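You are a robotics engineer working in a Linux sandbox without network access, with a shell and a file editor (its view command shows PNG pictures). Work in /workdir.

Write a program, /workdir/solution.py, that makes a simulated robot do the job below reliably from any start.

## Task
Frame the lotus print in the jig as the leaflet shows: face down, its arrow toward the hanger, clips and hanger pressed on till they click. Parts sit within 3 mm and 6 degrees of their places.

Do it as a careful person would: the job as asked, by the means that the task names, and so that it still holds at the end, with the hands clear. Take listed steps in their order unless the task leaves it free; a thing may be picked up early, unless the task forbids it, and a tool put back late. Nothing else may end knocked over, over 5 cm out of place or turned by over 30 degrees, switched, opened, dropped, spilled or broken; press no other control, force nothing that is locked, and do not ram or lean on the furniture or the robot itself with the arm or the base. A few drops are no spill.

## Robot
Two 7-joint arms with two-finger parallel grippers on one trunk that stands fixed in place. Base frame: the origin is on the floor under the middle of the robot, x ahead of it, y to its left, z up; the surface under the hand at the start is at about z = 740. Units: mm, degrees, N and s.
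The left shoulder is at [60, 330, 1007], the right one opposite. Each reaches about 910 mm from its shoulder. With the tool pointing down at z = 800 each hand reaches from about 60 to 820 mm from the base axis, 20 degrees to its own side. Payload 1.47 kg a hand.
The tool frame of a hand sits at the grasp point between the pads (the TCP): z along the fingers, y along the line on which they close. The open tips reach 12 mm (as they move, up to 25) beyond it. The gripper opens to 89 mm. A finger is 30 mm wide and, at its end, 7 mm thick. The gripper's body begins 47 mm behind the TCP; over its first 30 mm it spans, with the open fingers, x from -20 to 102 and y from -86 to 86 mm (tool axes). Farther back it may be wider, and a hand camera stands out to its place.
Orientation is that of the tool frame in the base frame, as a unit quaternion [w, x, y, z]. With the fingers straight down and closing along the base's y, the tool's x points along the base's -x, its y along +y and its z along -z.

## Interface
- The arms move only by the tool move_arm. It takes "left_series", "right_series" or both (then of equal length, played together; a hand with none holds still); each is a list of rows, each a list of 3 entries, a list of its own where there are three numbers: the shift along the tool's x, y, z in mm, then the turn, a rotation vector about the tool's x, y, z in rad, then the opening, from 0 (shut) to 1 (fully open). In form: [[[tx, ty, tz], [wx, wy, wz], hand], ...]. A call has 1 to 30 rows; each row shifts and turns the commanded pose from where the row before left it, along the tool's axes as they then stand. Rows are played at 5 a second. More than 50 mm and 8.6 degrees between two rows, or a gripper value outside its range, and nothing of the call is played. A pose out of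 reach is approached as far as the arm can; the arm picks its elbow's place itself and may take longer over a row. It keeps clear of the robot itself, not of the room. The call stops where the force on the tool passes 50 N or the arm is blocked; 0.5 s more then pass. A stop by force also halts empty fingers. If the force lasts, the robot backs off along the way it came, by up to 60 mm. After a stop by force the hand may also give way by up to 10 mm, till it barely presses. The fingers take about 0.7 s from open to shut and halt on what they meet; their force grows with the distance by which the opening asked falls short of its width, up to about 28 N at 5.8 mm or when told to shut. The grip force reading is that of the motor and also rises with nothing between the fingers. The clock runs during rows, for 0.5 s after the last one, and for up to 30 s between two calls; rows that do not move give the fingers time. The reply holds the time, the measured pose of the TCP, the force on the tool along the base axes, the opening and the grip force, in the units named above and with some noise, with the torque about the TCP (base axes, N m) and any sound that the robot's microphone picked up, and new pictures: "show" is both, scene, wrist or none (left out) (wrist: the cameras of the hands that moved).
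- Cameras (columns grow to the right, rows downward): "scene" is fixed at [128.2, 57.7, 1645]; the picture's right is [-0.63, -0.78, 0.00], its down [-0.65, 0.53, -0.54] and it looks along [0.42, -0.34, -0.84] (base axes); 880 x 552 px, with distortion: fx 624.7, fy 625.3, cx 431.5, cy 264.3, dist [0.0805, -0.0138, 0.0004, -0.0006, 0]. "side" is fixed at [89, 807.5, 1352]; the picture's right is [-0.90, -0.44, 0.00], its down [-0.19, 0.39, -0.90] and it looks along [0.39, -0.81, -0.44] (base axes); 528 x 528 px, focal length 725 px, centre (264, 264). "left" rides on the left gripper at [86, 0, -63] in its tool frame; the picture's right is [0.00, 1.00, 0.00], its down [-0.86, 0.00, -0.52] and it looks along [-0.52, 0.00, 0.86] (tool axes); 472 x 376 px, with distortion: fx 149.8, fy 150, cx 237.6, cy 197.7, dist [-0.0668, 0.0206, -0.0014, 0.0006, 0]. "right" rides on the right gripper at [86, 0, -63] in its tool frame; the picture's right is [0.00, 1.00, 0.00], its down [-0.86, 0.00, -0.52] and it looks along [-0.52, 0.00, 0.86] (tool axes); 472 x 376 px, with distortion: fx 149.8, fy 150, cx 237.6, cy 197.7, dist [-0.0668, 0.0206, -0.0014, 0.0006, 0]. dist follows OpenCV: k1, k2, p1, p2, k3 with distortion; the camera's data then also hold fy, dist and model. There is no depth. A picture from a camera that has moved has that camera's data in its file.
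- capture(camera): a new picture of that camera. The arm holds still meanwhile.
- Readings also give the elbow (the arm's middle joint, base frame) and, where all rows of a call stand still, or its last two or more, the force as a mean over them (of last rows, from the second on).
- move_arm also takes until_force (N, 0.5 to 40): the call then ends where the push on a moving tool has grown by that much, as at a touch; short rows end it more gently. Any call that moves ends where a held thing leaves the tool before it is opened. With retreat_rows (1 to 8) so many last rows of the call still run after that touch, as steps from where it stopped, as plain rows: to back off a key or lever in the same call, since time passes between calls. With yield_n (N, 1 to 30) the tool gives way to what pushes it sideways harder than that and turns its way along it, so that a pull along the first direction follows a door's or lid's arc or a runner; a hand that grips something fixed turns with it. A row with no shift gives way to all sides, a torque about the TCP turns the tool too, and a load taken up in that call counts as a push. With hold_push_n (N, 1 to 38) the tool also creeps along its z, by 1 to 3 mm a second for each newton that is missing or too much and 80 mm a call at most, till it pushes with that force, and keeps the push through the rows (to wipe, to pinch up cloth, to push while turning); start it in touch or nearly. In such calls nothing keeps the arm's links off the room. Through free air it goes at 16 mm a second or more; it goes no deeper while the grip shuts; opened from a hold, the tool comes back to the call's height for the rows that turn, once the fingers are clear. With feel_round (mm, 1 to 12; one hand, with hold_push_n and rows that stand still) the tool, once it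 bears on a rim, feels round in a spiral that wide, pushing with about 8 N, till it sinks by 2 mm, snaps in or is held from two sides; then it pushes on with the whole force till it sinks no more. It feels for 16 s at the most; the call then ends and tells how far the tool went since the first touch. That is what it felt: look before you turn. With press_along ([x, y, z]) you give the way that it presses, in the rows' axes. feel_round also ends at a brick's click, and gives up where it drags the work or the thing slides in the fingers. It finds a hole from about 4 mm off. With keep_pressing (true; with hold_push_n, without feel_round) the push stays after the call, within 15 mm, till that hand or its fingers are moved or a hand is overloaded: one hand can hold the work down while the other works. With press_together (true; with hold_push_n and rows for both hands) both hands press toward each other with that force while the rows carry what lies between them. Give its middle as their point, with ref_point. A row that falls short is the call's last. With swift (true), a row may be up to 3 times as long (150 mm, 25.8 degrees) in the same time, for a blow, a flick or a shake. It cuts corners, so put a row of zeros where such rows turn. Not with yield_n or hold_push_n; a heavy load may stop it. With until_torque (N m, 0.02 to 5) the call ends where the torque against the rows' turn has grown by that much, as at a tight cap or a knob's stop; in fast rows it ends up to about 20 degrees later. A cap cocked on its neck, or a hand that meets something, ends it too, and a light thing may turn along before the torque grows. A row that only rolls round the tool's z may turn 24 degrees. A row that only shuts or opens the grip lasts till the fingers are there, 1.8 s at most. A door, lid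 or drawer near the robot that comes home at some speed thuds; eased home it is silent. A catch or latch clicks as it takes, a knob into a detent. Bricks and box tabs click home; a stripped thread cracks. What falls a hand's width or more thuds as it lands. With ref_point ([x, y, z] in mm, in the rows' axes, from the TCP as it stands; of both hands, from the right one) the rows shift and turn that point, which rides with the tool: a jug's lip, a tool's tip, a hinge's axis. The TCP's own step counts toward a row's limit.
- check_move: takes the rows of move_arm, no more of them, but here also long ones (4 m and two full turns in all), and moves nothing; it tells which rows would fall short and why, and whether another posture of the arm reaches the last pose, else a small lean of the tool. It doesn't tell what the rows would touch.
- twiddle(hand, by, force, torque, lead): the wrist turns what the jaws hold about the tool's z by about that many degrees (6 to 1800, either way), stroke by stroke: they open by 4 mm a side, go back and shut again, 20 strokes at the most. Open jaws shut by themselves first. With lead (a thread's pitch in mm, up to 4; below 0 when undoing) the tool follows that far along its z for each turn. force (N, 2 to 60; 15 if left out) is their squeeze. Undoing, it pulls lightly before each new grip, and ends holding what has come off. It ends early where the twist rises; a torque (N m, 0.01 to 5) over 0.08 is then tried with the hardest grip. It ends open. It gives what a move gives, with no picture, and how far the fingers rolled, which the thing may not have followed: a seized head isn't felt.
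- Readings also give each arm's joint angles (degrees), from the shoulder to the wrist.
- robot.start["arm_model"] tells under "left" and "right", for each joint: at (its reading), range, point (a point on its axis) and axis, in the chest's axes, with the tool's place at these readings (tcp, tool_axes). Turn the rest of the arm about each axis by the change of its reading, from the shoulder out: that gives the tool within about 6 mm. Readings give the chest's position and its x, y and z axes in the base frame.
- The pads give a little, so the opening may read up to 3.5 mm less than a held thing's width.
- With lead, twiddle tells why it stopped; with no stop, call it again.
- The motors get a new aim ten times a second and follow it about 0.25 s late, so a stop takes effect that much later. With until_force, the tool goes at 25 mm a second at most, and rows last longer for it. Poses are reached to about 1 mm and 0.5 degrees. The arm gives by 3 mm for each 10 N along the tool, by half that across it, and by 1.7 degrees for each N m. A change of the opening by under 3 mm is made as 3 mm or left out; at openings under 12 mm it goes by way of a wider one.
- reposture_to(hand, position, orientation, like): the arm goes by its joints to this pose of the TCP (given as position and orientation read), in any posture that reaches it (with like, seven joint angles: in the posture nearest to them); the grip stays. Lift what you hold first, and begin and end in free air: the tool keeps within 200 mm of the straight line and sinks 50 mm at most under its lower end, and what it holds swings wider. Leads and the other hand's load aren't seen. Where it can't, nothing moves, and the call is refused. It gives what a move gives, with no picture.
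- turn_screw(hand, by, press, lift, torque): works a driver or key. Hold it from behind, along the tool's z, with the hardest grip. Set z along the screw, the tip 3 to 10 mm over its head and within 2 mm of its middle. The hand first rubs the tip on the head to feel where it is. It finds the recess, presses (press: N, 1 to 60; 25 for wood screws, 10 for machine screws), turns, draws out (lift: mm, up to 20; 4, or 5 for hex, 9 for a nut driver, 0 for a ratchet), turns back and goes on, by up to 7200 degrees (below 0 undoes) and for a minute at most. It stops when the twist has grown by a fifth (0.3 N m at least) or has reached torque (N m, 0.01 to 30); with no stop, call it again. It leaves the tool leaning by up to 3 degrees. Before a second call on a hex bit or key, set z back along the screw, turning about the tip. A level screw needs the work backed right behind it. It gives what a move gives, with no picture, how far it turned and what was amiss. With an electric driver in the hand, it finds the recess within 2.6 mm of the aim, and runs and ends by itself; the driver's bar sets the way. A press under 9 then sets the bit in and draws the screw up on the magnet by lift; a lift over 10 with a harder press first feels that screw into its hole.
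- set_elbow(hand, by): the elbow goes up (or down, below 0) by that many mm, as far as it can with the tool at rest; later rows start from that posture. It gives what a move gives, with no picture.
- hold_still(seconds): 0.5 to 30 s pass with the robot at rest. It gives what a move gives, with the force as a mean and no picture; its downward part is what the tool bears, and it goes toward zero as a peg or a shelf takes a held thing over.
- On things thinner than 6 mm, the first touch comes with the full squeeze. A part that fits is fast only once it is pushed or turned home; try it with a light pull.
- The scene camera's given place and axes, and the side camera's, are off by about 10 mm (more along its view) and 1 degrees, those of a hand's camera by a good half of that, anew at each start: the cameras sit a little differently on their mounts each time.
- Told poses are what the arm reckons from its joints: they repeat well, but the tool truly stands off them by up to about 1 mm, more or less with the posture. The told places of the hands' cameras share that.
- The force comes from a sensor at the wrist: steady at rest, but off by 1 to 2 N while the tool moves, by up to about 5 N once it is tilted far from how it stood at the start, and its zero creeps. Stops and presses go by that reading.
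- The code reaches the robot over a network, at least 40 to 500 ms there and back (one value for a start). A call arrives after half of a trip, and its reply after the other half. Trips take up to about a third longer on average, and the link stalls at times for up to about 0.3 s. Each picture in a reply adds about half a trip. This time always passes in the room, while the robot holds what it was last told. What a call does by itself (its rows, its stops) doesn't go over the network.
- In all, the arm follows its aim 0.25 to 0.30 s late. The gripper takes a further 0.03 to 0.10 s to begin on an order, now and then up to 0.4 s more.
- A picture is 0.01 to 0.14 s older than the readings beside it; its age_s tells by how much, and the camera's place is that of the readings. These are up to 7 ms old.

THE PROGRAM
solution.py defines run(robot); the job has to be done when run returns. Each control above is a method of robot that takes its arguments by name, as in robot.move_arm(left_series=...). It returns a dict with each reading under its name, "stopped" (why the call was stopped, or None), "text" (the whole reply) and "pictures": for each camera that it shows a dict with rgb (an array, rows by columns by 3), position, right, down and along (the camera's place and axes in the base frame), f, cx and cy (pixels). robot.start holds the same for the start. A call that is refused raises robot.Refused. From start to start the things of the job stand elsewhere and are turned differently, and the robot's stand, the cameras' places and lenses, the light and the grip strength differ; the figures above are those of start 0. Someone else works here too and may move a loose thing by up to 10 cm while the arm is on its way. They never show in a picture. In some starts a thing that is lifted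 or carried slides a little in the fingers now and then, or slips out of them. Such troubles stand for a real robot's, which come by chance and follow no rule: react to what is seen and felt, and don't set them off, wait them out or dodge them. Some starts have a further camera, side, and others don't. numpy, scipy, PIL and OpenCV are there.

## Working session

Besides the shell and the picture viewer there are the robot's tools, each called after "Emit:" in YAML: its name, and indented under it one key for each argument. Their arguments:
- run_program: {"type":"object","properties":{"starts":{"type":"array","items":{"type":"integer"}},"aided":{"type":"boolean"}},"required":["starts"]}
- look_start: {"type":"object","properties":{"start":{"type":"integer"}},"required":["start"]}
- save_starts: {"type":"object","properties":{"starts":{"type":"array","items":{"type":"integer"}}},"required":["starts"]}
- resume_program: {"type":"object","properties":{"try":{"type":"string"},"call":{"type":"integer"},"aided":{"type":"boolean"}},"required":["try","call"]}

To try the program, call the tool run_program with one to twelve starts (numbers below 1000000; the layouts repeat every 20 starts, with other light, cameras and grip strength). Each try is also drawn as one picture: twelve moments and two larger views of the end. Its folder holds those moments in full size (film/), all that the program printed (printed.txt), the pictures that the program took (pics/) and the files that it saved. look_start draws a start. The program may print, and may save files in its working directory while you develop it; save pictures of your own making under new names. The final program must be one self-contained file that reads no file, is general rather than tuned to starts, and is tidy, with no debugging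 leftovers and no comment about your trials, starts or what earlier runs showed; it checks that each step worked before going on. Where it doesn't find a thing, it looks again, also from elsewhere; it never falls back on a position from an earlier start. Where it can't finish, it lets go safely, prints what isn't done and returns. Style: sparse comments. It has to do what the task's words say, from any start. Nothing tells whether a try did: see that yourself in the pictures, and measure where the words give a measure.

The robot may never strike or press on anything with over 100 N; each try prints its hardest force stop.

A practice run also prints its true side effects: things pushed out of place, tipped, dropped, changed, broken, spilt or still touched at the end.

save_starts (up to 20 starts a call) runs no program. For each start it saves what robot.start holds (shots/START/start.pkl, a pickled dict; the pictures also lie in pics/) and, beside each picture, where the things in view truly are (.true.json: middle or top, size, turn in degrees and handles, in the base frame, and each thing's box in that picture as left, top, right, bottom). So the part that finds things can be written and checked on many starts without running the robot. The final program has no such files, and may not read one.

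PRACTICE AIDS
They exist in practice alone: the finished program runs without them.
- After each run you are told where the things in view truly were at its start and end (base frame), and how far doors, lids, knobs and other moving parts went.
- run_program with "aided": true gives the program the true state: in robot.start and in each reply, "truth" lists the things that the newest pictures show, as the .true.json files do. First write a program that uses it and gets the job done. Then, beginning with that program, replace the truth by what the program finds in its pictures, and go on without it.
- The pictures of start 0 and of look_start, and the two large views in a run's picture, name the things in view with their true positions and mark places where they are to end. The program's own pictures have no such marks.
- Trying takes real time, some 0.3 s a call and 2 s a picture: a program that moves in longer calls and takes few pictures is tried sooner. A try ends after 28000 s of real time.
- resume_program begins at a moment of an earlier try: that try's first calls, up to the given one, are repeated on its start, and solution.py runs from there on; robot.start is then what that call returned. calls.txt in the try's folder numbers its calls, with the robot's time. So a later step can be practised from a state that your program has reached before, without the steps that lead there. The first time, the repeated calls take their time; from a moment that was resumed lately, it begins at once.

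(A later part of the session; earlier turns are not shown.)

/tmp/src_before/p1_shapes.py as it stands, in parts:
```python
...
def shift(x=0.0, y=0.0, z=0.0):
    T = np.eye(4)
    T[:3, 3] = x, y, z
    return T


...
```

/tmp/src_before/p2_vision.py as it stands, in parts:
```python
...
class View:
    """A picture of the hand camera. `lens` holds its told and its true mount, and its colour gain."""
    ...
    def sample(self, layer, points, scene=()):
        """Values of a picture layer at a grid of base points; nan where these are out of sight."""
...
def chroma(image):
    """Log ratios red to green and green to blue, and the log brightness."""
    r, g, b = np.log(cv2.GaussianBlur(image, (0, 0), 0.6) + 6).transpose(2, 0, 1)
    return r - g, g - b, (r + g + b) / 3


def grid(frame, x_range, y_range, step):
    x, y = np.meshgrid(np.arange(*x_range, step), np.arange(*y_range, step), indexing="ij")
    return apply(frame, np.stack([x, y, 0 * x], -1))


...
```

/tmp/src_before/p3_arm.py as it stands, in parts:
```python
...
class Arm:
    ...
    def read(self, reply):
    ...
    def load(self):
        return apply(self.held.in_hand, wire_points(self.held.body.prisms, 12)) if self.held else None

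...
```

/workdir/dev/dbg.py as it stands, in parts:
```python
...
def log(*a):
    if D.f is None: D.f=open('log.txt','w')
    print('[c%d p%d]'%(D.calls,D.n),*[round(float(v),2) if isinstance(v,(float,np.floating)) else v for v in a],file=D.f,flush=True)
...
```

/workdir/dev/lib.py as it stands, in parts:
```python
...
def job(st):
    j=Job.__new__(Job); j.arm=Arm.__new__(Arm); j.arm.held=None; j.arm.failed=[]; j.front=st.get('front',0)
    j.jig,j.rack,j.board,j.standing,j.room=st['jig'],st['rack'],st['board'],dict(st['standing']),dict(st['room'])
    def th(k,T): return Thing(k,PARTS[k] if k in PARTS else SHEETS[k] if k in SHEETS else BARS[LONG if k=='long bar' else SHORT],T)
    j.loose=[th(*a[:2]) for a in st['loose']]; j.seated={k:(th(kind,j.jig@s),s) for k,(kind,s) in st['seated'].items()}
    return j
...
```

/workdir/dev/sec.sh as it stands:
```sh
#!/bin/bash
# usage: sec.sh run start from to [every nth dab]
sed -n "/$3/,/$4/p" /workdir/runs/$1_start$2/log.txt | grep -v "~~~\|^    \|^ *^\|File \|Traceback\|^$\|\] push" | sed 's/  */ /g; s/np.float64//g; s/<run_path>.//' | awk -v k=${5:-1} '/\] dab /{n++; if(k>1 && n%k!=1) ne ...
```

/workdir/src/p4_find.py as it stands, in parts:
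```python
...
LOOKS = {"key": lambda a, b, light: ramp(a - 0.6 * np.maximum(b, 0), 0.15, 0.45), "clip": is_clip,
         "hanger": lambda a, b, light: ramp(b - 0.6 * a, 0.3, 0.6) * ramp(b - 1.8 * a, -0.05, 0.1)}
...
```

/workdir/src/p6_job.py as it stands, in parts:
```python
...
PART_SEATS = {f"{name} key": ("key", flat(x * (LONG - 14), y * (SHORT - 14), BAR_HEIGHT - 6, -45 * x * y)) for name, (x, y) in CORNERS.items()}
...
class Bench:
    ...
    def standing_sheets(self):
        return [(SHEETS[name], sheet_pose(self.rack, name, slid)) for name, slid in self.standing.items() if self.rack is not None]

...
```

```bash
cd /workdir; cat > /tmp/a.py <<'EOF'
import pickle,numpy as np
R=pickle.load(open('dev/keys0.pkl','rb'))+pickle.load(open('dev/keys1.pkl','rb'))
rows=[]
for r in R:
    h=r['h']
    if r['tilt']>5 and abs(r['tilt']-90)>5 and r['tilt']<175: continue
    if h[0][0]>max(h[1][0],h[2][0]): continue
    rows.append((np.log(h[2][0]/h[1][0]),h[2][1]-h[1][1],h[2][1],h[1][1],r['run'][-2:],r['n'],r['tilt']))
rows.sort()
print(len(rows))
for i in range(0,len(rows),3): print('   ||  '.join('%+.3f %+.2f (%.2f %.2f) %s/%d t%.0f'%r for r in rows[i:i+3]))
EOF
python3 /tmp/a.py
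```

```text
131
-0.168 -0.37 (0.53 0.90) 76/32 t90   ||  -0.097 -0.27 (0.70 0.96) 79/36 t90   ||  -0.095 -0.02 (0.74 0.76) 83/79 t90
-0.068 +0.02 (0.68 0.66) 64/44 t90   ||  -0.062 -0.13 (0.67 0.79) 63/32 t90   ||  -0.047 -0.06 (0.70 0.76) 73/33 t90
-0.046 -0.09 (0.62 0.71) 83/33 t90   ||  -0.039 -0.07 (0.71 0.77) 75/64 t90   ||  -0.038 -0.10 (0.75 0.85) 65/35 t90
-0.038 -0.30 (0.64 0.94) 79/43 t90   ||  -0.035 -0.09 (0.68 0.77) 72/38 t90   ||  -0.034 +0.00 (0.77 0.77) 85/32 t90
-0.018 -0.23 (0.77 1.00) 83/87 t90   ||  -0.018 -0.20 (0.67 0.86) 76/42 t90   ||  -0.014 -0.31 (0.61 0.92) 71/35 t90
-0.013 -0.17 (0.64 0.81) 63/49 t90   ||  -0.012 -0.21 (0.79 1.00) 83/45 t90   ||  -0.006 -0.25 (0.66 0.91) 72/58 t90
-0.003 -0.22 (0.76 0.98) 67/35 t90   ||  +0.016 -0.18 (0.82 1.00) 83/36 t0   ||  +0.022 -0.07 (0.89 0.96) 83/82 t0
+0.096 +0.29 (0.94 0.65) 72/52 t0   ||  +0.098 +0.10 (0.80 0.70) 81/32 t0   ||  +0.098 +0.20 (0.82 0.62) 85/46 t0
+0.104 +0.13 (0.79 0.66) 71/42 t0   ||  +0.110 +0.34 (0.97 0.63) 64/40 t0   ||  +0.117 +0.02 (0.78 0.75) 78/68 t0
+0.120 +0.02 (0.70 0.68) 78/45 t0   ||  +0.124 +0.33 (0.99 0.66) 79/49 t0   ||  +0.125 +0.28 (0.89 0.62) 62/34 t0
+0.125 +0.31 (0.93 0.62) 72/48 t0   ||  +0.131 +0.31 (0.96 0.65) 64/36 t0   ||  +0.132 +0.14 (0.84 0.71) 75/39 t0
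+0.133 +0.32 (0.99 0.67) 73/36 t0   ||  +0.134 +0.32 (1.00 0.68) 67/62 t0   ||  +0.135 +0.39 (0.99 0.60) 60/51 t0
+0.135 +0.31 (0.97 0.66) 62/38 t0   ||  +0.136 +0.31 (0.99 0.68) 79/39 t0   ||  +0.136 +0.41 (0.94 0.53) 69/45 t0
+0.138 +0.23 (0.80 0.57) 74/32 t0   ||  +0.139 +0.31 (0.98 0.67) 67/49 t0   ||  +0.139 +0.26 (0.96 0.70) 83/52 t0
+0.139 +0.32 (0.96 0.64) 69/32 t0   ||  +0.140 +0.31 (0.92 0.60) 72/71 t0   ||  +0.140 +0.12 (0.81 0.69) 64/32 t0
+0.142 +0.33 (0.91 0.58) 65/49 t0   ||  +0.143 +0.33 (1.00 0.67) 79/32 t0   ||  +0.143 +0.33 (0.97 0.64) 66/36 t0
+0.143 +0.23 (0.73 0.50) 70/36 t0   ||  +0.145 +0.28 (0.92 0.64) 69/36 t0   ||  +0.145 +0.32 (1.00 0.68) 78/111 t0
+0.146 +0.17 (0.86 0.69) 67/71 t0   ||  +0.147 +0.33 (0.83 0.50) 70/39 t0   ||  +0.147 +0.35 (0.99 0.64) 78/85 t0
+0.148 +0.33 (0.95 0.62) 66/40 t0   ||  +0.148 +0.26 (0.85 0.59) 72/61 t0   ||  +0.149 +0.25 (0.90 0.66) 77/49 t0
+0.149 +0.29 (0.94 0.65) 81/36 t0   ||  +0.150 +0.25 (0.73 0.48) 75/58 t0   ||  +0.152 +0.28 (0.79 0.52) 85/35 t0
+0.152 +0.37 (0.96 0.60) 62/47 t0   ||  +0.153 +0.16 (0.81 0.64) 81/163 t0   ||  +0.154 +0.31 (0.99 0.68) 78/101 t0
+0.157 +0.26 (0.99 0.73) 68/39 t0   ||  +0.157 +0.36 (0.92 0.56) 75/67 t0   ||  +0.158 +0.24 (0.88 0.65) 72/44 t0
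+0.158 +0.30 (0.92 0.62) 61/32 t0   ||  +0.158 +0.41 (0.94 0.53) 73/43 t5   ||  +0.158 +0.31 (0.95 0.64) 64/47 t0
+0.158 +0.43 (1.00 0.57) 68/35 t0   ||  +0.159 +0.35 (1.00 0.65) 78/90 t0   ||  +0.160 +0.32 (0.98 0.66) 83/48 t0
+0.160 +0.31 (0.95 0.64) 83/90 t0   ||  +0.161 +0.27 (0.90 0.63) 76/58 t0   ||  +0.161 +0.23 (0.91 0.68) 61/36 t0
+0.163 +0.42 (0.95 0.53) 60/44 t0   ||  +0.163 +0.26 (0.83 0.57) 85/42 t0   ||  +0.165 +0.21 (0.73 0.52) 77/45 t0
+0.165 +0.31 (0.93 0.61) 70/32 t0   ||  +0.165 +0.30 (0.84 0.54) 60/35 t0   ||  +0.167 +0.23 (0.95 0.73) 85/39 t0
+0.167 +0.37 (0.99 0.62) 63/61 t0   ||  +0.168 +0.36 (0.85 0.49) 70/43 t0   ||  +0.168 +0.28 (0.95 0.66) 78/80 t0
+0.168 +0.35 (0.98 0.63) 60/39 t0   ||  +0.169 +0.38 (0.89 0.51) 63/45 t0   ||  +0.169 +0.25 (0.94 0.68) 77/42 t4
+0.170 +0.27 (0.98 0.71) 67/53 t0   ||  +0.170 +0.33 (0.93 0.61) 65/45 t0   ||  +0.170 +0.31 (0.97 0.66) 65/96 t0
+0.170 +0.38 (0.98 0.59) 78/71 t0   ||  +0.171 +0.26 (0.95 0.69) 69/40 t0   ||  +0.172 +0.24 (0.94 0.70) 63/52 t0
+0.172 +0.40 (0.97 0.56) 78/41 t0   ||  +0.173 +0.34 (1.00 0.66) 62/42 t0   ||  +0.176 +0.36 (0.95 0.60) 60/61 t0
+0.177 +0.31 (1.00 0.69) 71/38 t0   ||  +0.177 +0.19 (0.98 0.79) 83/67 t0   ||  +0.178 +0.35 (0.96 0.62) 66/86 t0
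+0.179 +0.33 (0.98 0.65) 63/41 t0   ||  +0.179 +0.34 (0.93 0.59) 76/49 t2   ||  +0.181 +0.28 (0.89 0.61) 67/41 t0
+0.181 +0.28 (0.84 0.56) 61/43 t0   ||  +0.182 +0.34 (0.95 0.61) 71/49 t0   ||  +0.185 +0.36 (1.00 0.64) 65/42 t0
+0.186 +0.27 (0.72 0.46) 74/52 t0   ||  +0.187 +0.32 (0.92 0.61) 75/35 t0   ||  +0.187 +0.33 (0.91 0.58) 76/35 t0
+0.188 +0.30 (1.00 0.70) 60/48 t0   ||  +0.188 +0.17 (0.70 0.53) 74/36 t0   ||  +0.191 +0.32 (0.96 0.64) 77/32 t0
+0.197 +0.18 (0.78 0.59) 70/47 t0   ||  +0.197 +0.18 (0.77 0.60) 81/40 t0   ||  +0.198 +0.33 (0.89 0.55) 76/45 t0
+0.200 +0.27 (0.83 0.56) 75/43 t0   ||  +0.200 +0.28 (0.98 0.69) 79/57 t0   ||  +0.201 +0.24 (0.84 0.60) 65/38 t0
+0.204 +0.26 (0.93 0.66) 73/56 t0   ||  +0.207 +0.25 (0.93 0.69) 68/51 t0   ||  +0.210 +0.26 (0.87 0.61) 71/46 t0
+0.217 +0.28 (0.87 0.59) 61/138 t0   ||  +0.218 +0.24 (0.89 0.66) 83/56 t0   ||  +0.221 +0.17 (0.73 0.56) 66/32 t4
+0.230 +0.34 (0.93 0.59) 71/53 t0   ||  +0.236 +0.26 (0.95 0.69) 73/47 t0   ||  +0.244 +0.21 (0.83 0.62) 68/43 t0
+0.255 +0.16 (0.81 0.64) 77/38 t0   ||  +0.260 +0.32 (0.94 0.62) 69/54 t0   ||  +0.267 +0.29 (0.94 0.65) 77/57 t0
+0.274 +0.37 (0.97 0.60) 62/51 t0   ||  +0.286 -0.00 (0.57 0.58) 78/49 t0
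```

```bash
cd /workdir; cp -r src src_ctx11a; grep -n "part key\|Lost\|Trouble" runs/021_start78/log.txt | grep -v raise | sed -n 14,60p | cut -c1-150; echo; W=190 bash dev/sec.sh 021 76 "CKPT hanger" "real" 3 | head -70
```

```text
215:<run_path>.Lost: the key was missed by the fingers
217:[c165 p60] part key (561.8 -319.5 767.3 y43.1 t0.0) [1.53 1.61 1.89] 5.97
218:[c167 p62] part key (560.0 -320.0 763.6 y40.2 t7.3) [0.94 1.28] 3.19
219:[c169 p64] part key (533.2 -449.6 754.1 y56.3 t0.0) [1.33 1.09] -1.09
227:[c189 p68] part key (533.6 -449.4 754.1 y58.1 t0.0) [1.4  1.18] 0.63
232:[c201 p71] part key (368.8 -24.8 752.0 y40.1 t0.0) [1.21 1.22] 1.9
261:<run_path>.Lost: the key slipped out of the fingers
263:[c210 p75] part key (528.3 -247.1 758.1 y83.1 t90.0) [1.58 1.56 1.85] -0.02
264:[c212 p77] part key (528.4 -248.7 759.0 y86.6 t96.7) [1.23 1.22] 2.01
269:[c224 p80] part key (363.2 -27.7 752.0 y85.8 t0.0) [1.26 1.2 ] 1.92
329:<run_path>.Trouble: the key does not find its place
331:[c320 p85] part key (363.6 -29.1 752.0 y130.8 t0.0) [1.25 1.29] 1.7
391:<run_path>.Trouble: the key does not find its place
393:[c416 p90] part key (363.6 -28.7 752.0 y130.3 t0.0) [1.23 1.22] 1.93
419:<run_path>.Trouble: the key does not find its place
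421:[c436 p101] part key (366.2 -26.8 752.0 y130.0 t0.0) [1.24 1.2 ] 1.79
467:<run_path>.Trouble: the key does not find its place
470:[c495 p111] part key (364.0 -28.1 752.0 y130.7 t0.0) [1.26 1.23] 1.67
529:<run_path>.Lost: the mount slipped out of the fingers
566:[c645 p138] part key (564.4 -320.2 765.1 y49.8 t90.0) [1.27 0.56] -5.72
574:[c647 p140] part key (563.5 -320.7 766.1 y39.4 t155.5) [1.45 1.  ] 1.49
575:[c649 p142] part key (563.4 -320.6 766.4 y43.9 t152.7) [0.98 1.42] 0.07
576:[c651 p144] part key (563.1 -320.4 766.1 y43.4 t156.4) [1.19 1.27] 0.54
577:[c653 p146] part key (563.5 -321.0 765.7 y41.7 t20.2) [1.26 1.18] 1.53
579:[c660 p152] part key (563.3 -318.1 767.5 y-145.7 t138.2) [1.23 0.09 0.8  0.12] 0.46
580:[c660 p152] part key (564.6 -318.2 762.4 y43.2 t90.0) [0.89 0.65] 1.42
586:[c662 p154] part key (563.3 -321.1 766.1 y-140.2 t24.7) [1.48 0.92] 1.74
601:<run_path>.Trouble: no key can be reached
603:[c665 p156] part key (563.4 -320.8 766.1 y40.0 t154.9) [0.98 1.48] 1.5
605:[c672 p162] part key (563.7 -318.2 767.3 y-140.4 t145.8) [1.32 0.6  0.02] 0.88
611:[c674 p164] part key (563.0 -320.5 766.6 y44.1 t152.3) [1.21 1.13] -0.99
630:<run_path>.Lost: the key was missed by the fingers
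632:[c682 p168] part key (563.2 -320.0 766.2 y44.9 t0.0) [1.68 1.53 1.88] 4.83
633:[c684 p170] part key (563.6 -320.9 766.2 y40.0 t154.8) [1.01 1.47] 0.98
635:[c691 p176] part key (564.1 -317.9 766.4 y-134.3 t27.1) [1.47 0.45] 1.83
636:[c691 p176] part key (563.7 -317.9 766.6 y-134.4 t152.6) [1.3  0.52] 1.62
644:[c693 p178] part key (563.2 -320.7 766.5 y44.7 t153.4) [1.18 1.13] -0.1
663:<run_path>.Lost: the key was missed by the fingers
665:[c701 p182] part key (563.8 -319.8 768.3 y46.7 t13.2) [1.73 1.53 1.64] 4.75
666:[c704 p184] part key (563.6 -321.0 765.9 y-139.8 t24.0) [1.49 0.94] 2.26
667:[c706 p186] part key (563.1 -321.1 765.1 y42.9 t16.0) [1.2 1.2] 3.59
669:[c712 p192] part key (563.9 -317.4 766.7 y-140.5 t145.1) [1.46 0.11 0.52 0.15] 1.14
670:[c712 p192] part key (564.4 -318.3 762.4 y44.0 t0.0) [1.09 0.64] 2.22
676:[c714 p194] part key (563.7 -321.1 766.4 y39.2 t153.2) [1.43 0.91] 1.24
677:[c716 p196] part key (563.4 -320.4 766.0 y44.2 t157.4) [1.15 1.22] 0.61
678:[c718 p198] part key (563.0 -319.9 768.3 y42.3 t12.0) [1.18 1.13] 4.84
679:[c720 p200] part key (563.6 -320.8 766.3 y39.5 t153.6) [1.44 0.94] 1.6

[c468 p117] CKPT hanger 468
[c470 p119] part hanger (643.0 -714.3 747.0 y10.8 t0.0) [1.02 0.99] 0.92
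[c470 p119] pinch hanger (643.0 -714.3 747.0 y10.8 t0.0) (14, 22, True) -169.0 [-0. 12. -0.] [-0. -0. 25.91]
[c471 p120] last look hanger 1.09 549.88
[c473 p120] take hanger 14 14.1 [-0.34 -0.23 -0.28] [ 0.4 -0.1 0.2]
[c475 p121] in hand hanger [-0.63 -0.11 0. 0. -0. -0.15] [0.84]
[c476 p122] jig [ 0.59 -0.13 0. ] 0.91 118.0
[c477 p123] in hand hanger [-0.07 0.02 0. 0. -0. -0.13] [0.86]
[c478 p124] jig [0.09 0.14 0. ] 0.9 115.0
[c479 p125] in hand hanger [-0.02 -0.04 0. 0. -0. -0.08] [0.88]
[c480 p126] jig [ 0.37 -0.05 0. ] 0.9 119.0
[c481 p127] in hand hanger [-0.06 0.02 0. 0. -0. -0.1 ] [0.84]
[c482 p128] jig [ 0.05 -0.25 0. ] 0.91 118.0
[c485 p128] set down hanger 12.5 0.51 -0.07 [0.5 0. 0.2]
Trouble: the hanger does not find its place
[c490 p130] part hanger (534.6 -9.6 752.9 y-18.7 t0.0) [0.91 0.97] 0.1
[c490 p130] pinch hanger (534.6 -9.6 752.9 y-18.7 t0.0) (14, 22, True) -139.0 [0. 0. 0.] [ 0. -0. 24.06]
[c491 p131] last look hanger 0.91 582.0
[c493 p131] take hanger 14 14.1 [-0.46 0.63 0.7 ] [ 0.5 -0.3 0.5]
[c495 p132] in hand hanger [-0.48 0.39 0. -0. -0. 0.06] [0.65]
[c495 p132] pin 0.2
[c495 p132] seat hanger 0 26 [ 0.47 -0.31 0. ] -0.0
[c497 p132] dab hanger [-0.8 -0.1] [-0.9 -0.12 4.39] [ 0.1 -0.3 0.3] [0.05, 0.07, -0.01]
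[c503 p132] dab hanger [-0.6 0.3] [-0.59 -0.05 4.39] [ 0. -0.1 0.2] [0.05, 0.08, -0.01]
[c505 p132] entered hanger 5 [-0.83 -0.65 1.29] 4.99 0.99 ((-120.03704095059518), array([0., 0., 0.]))
[c509 p134] seated hanger [-0.05 -0.34 0.32] [-0.14 0.01 -2.67] 0.77 327.0 [((1.9), (0.71)), ((2.4), (0.72)), ((-2.7), (0.77)), ((16.6), (0.54)), ((-16.3), (0.53))]
[c514 p134] twisted 2.67 14.1 [ 0.5 -0.2 0.1] [0.03, 0.07, -0.01]
[c518 p136] seated hanger [-0.05 -0.31 -0.03] [-0.23 -0.01 0.12] 0.72 335.0 [((1.7), (0.67)), ((4.5), (0.68)), ((0.1), (0.72)), ((18.1), (0.59)), ((-13.9), (0.52))]
[c521 p136] height hanger 1.39
[c532 p137] real 2787.38 []
```

```bash
cd /workdir; for s in 73 75 81; do grep -n -B22 -A8 "Lost: the .* missed by" runs/021_start$s/log.txt | grep "^[0-9]*.\[c\|Lost:" | sed 's/  */ /g; s/np.float64//g' | cut -c1-170; echo ---; done; grep -n -B22 -A14 "Lost: the print does not\|Lost: the pinned short bar is not" runs/021_start72/log.txt | grep "^[0-9]*.\[c\|Lost:" | sed 's/  */ /g; s/np.float64//g' | cut -c1-170
```

```text
295-[c458 p109] pinch clip (543.0 -357.9 751.2 y-10.3 t89.9) ((30.7), (38.7), False) -99.0 [ 7.69 -23.86 0. ] [14.48 -8.35 19.61]
296-[c462 p110] take clip 30.7 30.8 [-1.34 0.81 -0.06] [0. 0.2 0.1]
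297-[c466 p110] set down clip 65.0 0.89 0.06 [0.8 0.8 0.1]
298-[c471 p112] part clip (402.1 -21.0 757.4 y-119.3 t0.0) [1.09 0.98] 5.58
299-[c471 p112] pinch clip (402.1 -21.0 757.4 y-119.3 t0.0) (14, 22, True) -119.0 [-0. -0. -0.] [-0. 0. 24.06]
300-[c472 p113] last look clip 1.2 315.0
301-[c474 p113] take clip 14 0.0 [-1.79 2.3 4.61] [-4.3 1.4 9.5]
302-[c475 p113] Traceback (most recent call last):
317:<run_path>.Lost: the clip was missed by the fingers
319-[c479 p116] part clip (402.7 -18.7 752.8 y-117.1 t89.8) [1.96 1.81 1.65] -0.1
320-[c481 p118] part clip (402.6 -19.4 753.6 y-116.2 t89.7) [1.48 1.26] 0.09
321-[c481 p118] pinch clip (402.6 -19.4 753.6 y-116.2 t89.7) (14, 22, False) 154.0 [-6.7 -0. 0. ] [-13. 0. 22.1]
322-[c482 p119] last look clip 1.23 383.24
323-[c484 p119] take clip 14 14.0 [-0.18 0.76 0.79] [ 0. 0.3 -0.2]
324-[c488 p119] set down clip 65.0 24.72 -1.22 [ 0.9 0.8 -0.2]
325-[c492 p121] part clip (402.7 -16.4 752.8 y-79.8 t0.0) [1.47 1.36] 0.79
---
105-[c135 p49] slid backing -108.01 -107.6 [ 0.1 0.5 -0.7]
106-[c140 p50] rack [-0.44 -0.39 0. ] 0.89 353.0
107-[c143 p50] raked 0.01 [-0.08 0.24 0.31] [ 0. 0.4 -0.3]
108-[c146 p52] part key (597.0 -401.2 756.8 y-91.3 t17.5) [1.24 1.31] -1.48
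109-[c146 p52] pinch key (597.0 -401.2 756.8 y-91.3 t17.5) (13.5, 21.5, False) -90.0 [ 8.99 -0. -0. ] [ 3. 0. 25.05]
110-[c148 p53] last look key 0.92 321.66
111-[c150 p53] take key 13.5 0.0 [ 0.24 -0.97 3.26] [0.4 0.6 3.5]
112-[c151 p53] Traceback (most recent call last):
127:<run_path>.Lost: the key was missed by the fingers
129-[c156 p56] part key (598.6 -402.6 754.1 y91.3 t0.0) [1.36 1.52 1.73] 1.54
130-[c158 p58] part key (599.0 -402.6 754.1 y90.5 t0.0) [1.26 1.4 ] 0.75
131-[c158 p58] pinch key (599.0 -402.6 754.1 y90.5 t0.0) (12, 20, True) -90.0 [ 8.87 -12.05 -0. ] [ 3. 0. 28.26]
132-[c160 p59] last look key 0.66 312.02
133-[c162 p59] take key 12 12.4 [-0.28 0.75 0.42] [0.2 0. 0. ]
134-[c164 p59] Traceback (most recent call last):
---
374-[c442 p183] CKPT far right clip 442
375-[c444 p185] part clip (387.1 -430.8 747.2 y-17.2 t180.0) [0.93 0.87] 0.95
376-[c444 p185] part clip (387.2 -430.8 747.2 y-18.1 t180.0) [0.95 0.89] 1.55
377-[c444 p185] part clip (387.3 -431.4 750.0 y-2.2 t138.2) [0.69 0.93] 3.14
378-[c444 p185] pinch clip (387.2 -430.8 747.2 y-18.1 t180.0) (14, 22, False) 162.0 [-0. 0. -0.] [-6. -0. 29.06]
379-[c445 p186] last look clip 1.38 305.45
380-[c447 p186] take clip 14 0.0 [-1.21 -0.46 2.28] [ 0.2 -0.8 5.3]
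381-[c448 p186] Traceback (most recent call last):
396:<run_path>.Lost: the clip was missed by the fingers
398-[c452 p189] part clip (391.9 -423.2 747.2 y-8.7 t0.0) [1.09 1.61 0.97] 1.67
399-[c454 p191] part clip (444.8 -470.6 755.5 y-142.8 t0.0) [1.23 0.88] 0.6
400-[c454 p191] part clip (444.8 -470.6 755.5 y-142.9 t0.0) [1.23 0.88] 0.6
401-[c454 p191] pinch clip (444.8 -470.6 755.5 y-142.9 t0.0) (14, 22, True) 172.0 [0. 0. 0.] [ 0. 0. 24.06]
402-[c455 p192] last look clip 0.88 332.0
403-[c457 p192] take clip 14 13.9 [ 0.2 -0.12 -0.51] [0.3 0.1 0.6]
404-[c459 p193] in hand clip [-0.76 0.24 0. -0. -0. 0. ] [0.71]
---
72-[c53 p27] jig [ 0.63 -0.04 0. ] 0.69 160.0
73-[c53 p27] jig [-1.77 -0.07 0. ] 0.7 157.0
74-[c53 p27] bar seated left bar [-0.88 0.76 0.13] [-0.06 0.05 0.31] 0.9 1.41
75-[c53 p27] CKPT near bar 53
76-[c54 p28] bar again [-0.08 -0.08 0.13] [ 0.07 -0.01 -0.09] 0.95
77-[c56 p28] take plain short bar 28.0 28.1 [-0.07 -0.43 0.43] [-0.1 0.1 0.5]
78-[c57 p29] jig [0.76 0.16 0. ] 0.84 128.0
79-[c57 p29] in hand plain short bar [ 2.1 -0.05 -0.39 -0. -0.05 -0.1 ] [0.83 0.83 0.84 0.79 0.86 0.92 0.77]
80-[c59 p29] bar down [-0.53 0.04 1.11] [ 0. 0.3 -0.2] [-0.02, 0.0, 0.0]
81-[c62 p30] jig [ 0.17 -0.12 0. ] 0.8 151.0
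82-[c62 p30] bar seated near bar [ 1.34 0.01 -0.17] [-0.01 -0.02 0.36] 0.91 0.59
83-[c62 p30] CKPT far bar 62
84-[c63 p31] bar again [-10.21 0.87 -0.06] [-0.04 0. 10.8 ] 0.12
85-[c63 p31] Traceback (most recent call last):
94:<run_path>.Lost: the pinned short bar is not where it was
96-[c67 p33] jig [ 0.78 -1.48 0. ] 0.81 91.0
97-[c67 p33] fallen bar [((0.95), '(512.0 -5.0 745.7 y-17.9 t0.0)'), ((0.95), '(512.0 -5.0 745.7 y-17.9 t0.0)'), ((0.95), '(512.0 -5.0 745.7 y-17.9 t0.0)')]
98-[c68 p34] bar again [ 0.75 -0.16 -0.28] [-0.22 0.03 -0.22] 0.96
99-[c70 p34] take pinned short bar 28.0 28.1 [-0.05 -0.16 1.11] [-0.4 0.2 0.5]
100-[c72 p35] jig [-0.18 0.65 0. ] 0.93 106.0
101-[c72 p35] in hand pinned short bar [ 1.14 -0.11 -0.55 -0.02 -0.04 0.13] [0.84 0.83 0.82 0.7 0.9 0.84 0.83]
102-[c74 p35] bar down [-0.52 0.25 0.06] [-0.1 -0.2 0.6] [0.1, -0.04, 0.0]
103-[c77 p36] jig [-0.09 0.5 0. ] 0.82 133.0
104-[c77 p36] bar seated far bar [0.62 0.28 0.17] [-0.09 -0.02 0.12] 0.86 0.49
105-[c77 p36] CKPT near right key 77
106-[c79 p38] part key (535.0 -377.5 745.6 y163.4 t90.0) [1.31 1.53] 1.96
107-[c79 p38] pinch key (535.0 -377.5 745.6 y163.4 t90.0) (18, 26, False) -107.0 [ -0. -24. 0.] [ 3. -0. 27.02]
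108-[c81 p39] last look key 1.3 244.55
242-[c272 p85] sheet wall True [-3.7 0.05 1.66] [-0.1 -0.5 -0.2] [-0.03, -0.46, 0.32]
243-[c274 p85] sheet level True -0.16 [-4.65 0.47 1.79] [-1.9 -0.6 -0.8] [0.01, -0.24, 0.15]
244-[c276 p85] sheet foot True [-4.97 -2.82 1.92] [-1.5 0.4 -0.7] [0.08, -0.2, 0.08]
245-[c282 p86] jig [ 0.47 -0.44 0. ] 0.83 113.0
246-[c286 p86] sheet heights mount [ 0.1 -0.12] 0.8 False
247-[c286 p86] CKPT print 286
248-[c289 p88] rack [-4.98 5.08 0. ] 0.83 267.0
249-[c292 p88] take print 2.0 2.1 [-0.21 0.16 -0.27] [-0.6 0.2 0.5]
250-[c293 p88] slid print -103.1 -104.73 [-0.7 -0.4 -0.1]
251-[c296 p89] jig [-0.47 0.21 0. ] 0.95 147.0
252-[c298 p89] sheet corner print [-0.16 1.06 -8.76] [-2.3 -1.1 -0.2] [-0.13, -0.21, 0.18]
253-[c300 p89] sheet wall False [-9.73 -1.12 -6.73] [-2. -0.8 -0.3] [-0.11, -0.25, 0.21]
254-[c302 p89] sheet level True -4.7 [-8.09 2.46 -5.89] [-1.6 2. 1.8] [-0.1, -0.2, 0.14]
255-[c304 p89] sheet foot True [-10.1 8.17 -7.34] [-2.1 1.7 1.7] [-0.04, -0.25, 0.1]
256-[c310 p90] jig [ 0.08 -0.12 0. ] 0.89 114.0
257-[c314 p90] sheet heights print [-2.1 11.08] 0.13 False
258-[c314 p90] Traceback (most recent call last):
264:<run_path>.Lost: the print does not lie flat in the rebate
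266-[c318 p93] jig [0.56 0.24 0. ] 0.94 126.0
267-[c318 p93] sheet fits print [0.9 0.9 0.9 0.9 0.9] ['(485.3 -265.8 771.8 y1.8 t2.6)', '(485.3 -265.8 771.8 y1.8 t2.5)', '(485.3 -265.8 771.8 y1.8 t2.6)']
268-[c318 p93] sheet found print (-22.7 -27.2 20.2 y2.0 t2.5) (-61.4 264.9 27.9 y2.9 t92.5) 1
269-[c318 p93] fallen sheet [-22.69 -27.16 11.15] None
270-[c321 p93] shoved (487.8 -342.2 794.9 y1.8 t180.0) 0.06 [-0.03 -0.42 0.66] [-0.7 0.1 0.4]
271-[c326 p96] jig [-0.08 -0.21 0. ] 0.95 129.0
272-[c326 p96] sheet fits print [0.92 0.92 0.92 0.92 0.92] ['(486.7 -247.6 769.9 y1.2 t0.2)', '(486.8 -247.6 769.8 y1.2 t0.2)', '(486.7 -247.6 769.9 y1.2 t0.2)']
273-[c326 p96] sheet found print (-21.3 -8.8 18.2 y1.4 t0.2) (-61.0 283.0 23.3 y2.3 t90.2) 1
274-[c326 p96] fallen sheet [-21.26 -8.76 9.2 ] None
275-[c331 p96] shoved (384.9 -249.7 791.9 y-88.8 t180.0) 0.61 [-12.44 -0.67 0.51] [-0.8 0.3 0.5]
276-[c336 p99] jig [-0.14 0.24 0. ] 0.96 113.0
277-[c336 p99] sheet fits print [0.92 0.92 0.92 0.92 0.92] ['(501.0 -247.3 769.4 y1.2 t0.3)', '(500.9 -247.3 769.4 y1.2 t0.2)', '(501.0 -247.3 769.4 y1.2 t0.3)']
278-[c336 p99] sheet found print (-6.9 -8.7 17.7 y1.4 t0.2) (-46.8 283.5 22.7 y2.3 t90.1) 1
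```

```bash
cd /workdir; cat > dev/t91.py <<'EOF'
import sys; sys.path.insert(0,'/workdir/dev')
exec(open('/workdir/dev/lib.py').read())
log=lambda *a:None
for run in sorted(os.path.basename(p) for p in glob.glob('/workdir/runs/02[01]_*')):
    out=[]
    fs=sorted(glob.glob('/workdir/runs/%s/views/*.pkl'%run))
    E,F=[],[]
    for f in fs[20:110]:
        pic,w,tag,truth,reading,st=pickle.load(open(f,'rb'))
        if not st or sum('bar' in k for k in st['seated'])<4 or st['held']: continue
        if not ({'seat_bar','lay_sheet','look_round'}&set(st['stack'])): continue
        v=View(pic,reading,w,st['lens']); j=job(st)
        for name,(kind,seat) in PART_SEATS.items():
            if kind!='key': continue
            val=v.sample(LOOKS['key'](*chroma(v.image)),grid(j.jig@seat@shift(z=6),(-7,7.1),(-2,2.1),1),j.standing_sheets())
            if np.isfinite(val).mean()>0.8: (F if name in st['seated'] else E).append(np.nanmean(val))
    print(run,'empty',np.round(sorted(E)[-4:],2),'filled',np.round(sorted(F)[:4],2))
EOF
python3 dev/t91.py
```

```text
020_start60 empty [] filled [0.73 0.78 0.9  0.91]
020_start61 empty [0. 0. 0. 0.] filled [0.83 0.83 0.84 0.84]
020_start62 empty [] filled [0.91 0.93 0.94 0.94]
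020_start63 empty [0. 0. 0. 0.] filled [0.67 0.69 0.7  0.71]
020_start64 empty [] filled [0.83 0.92 0.95 0.96]
020_start65 empty [0. 0. 0. 0.] filled [0.76 0.89 0.9  0.9 ]
020_start66 empty [0. 0. 0. 0.] filled [0.77 0.81 0.85 0.85]
020_start67 empty [0. 0. 0. 0.] filled [0.88 0.89 0.91 0.92]
020_start68 empty [] filled [0.7  0.72 0.72 0.79]
020_start69 empty [] filled [0.64 0.64 0.7  0.75]
020_start70 empty [] filled [0.53 0.66 0.74 0.75]
020_start71 empty [] filled [0.83 0.92 0.93 0.95]
021_start72 empty [0. 0. 0. 0.] filled [0.   0.67 0.68 0.7 ]
021_start73 empty [] filled [0.75 0.78 0.8  0.86]
021_start74 empty [] filled [0.56 0.57 0.57 0.66]
021_start75 empty [0.   0.   0.02] filled [0.79 0.83 0.92 0.93]
021_start76 empty [] filled [0.74 0.85 0.92 0.95]
021_start77 empty [0. 0. 0. 0.] filled [0.18 0.2  0.37 0.53]
021_start78 empty [0.99 1.   1.   1.  ] filled [0.98 0.98 0.99 0.99]
021_start79 empty [] filled [0.86 0.86 0.88 0.91]
021_start80 empty [] filled []
021_start81 empty [0. 0. 0. 0.] filled [0.79 0.8  0.82 0.83]
021_start83 empty [0. 0. 0. 0.] filled [0.26 0.58 0.64 0.69]
021_start85 empty [] filled [0.55 0.66 0.73 0.74]
```

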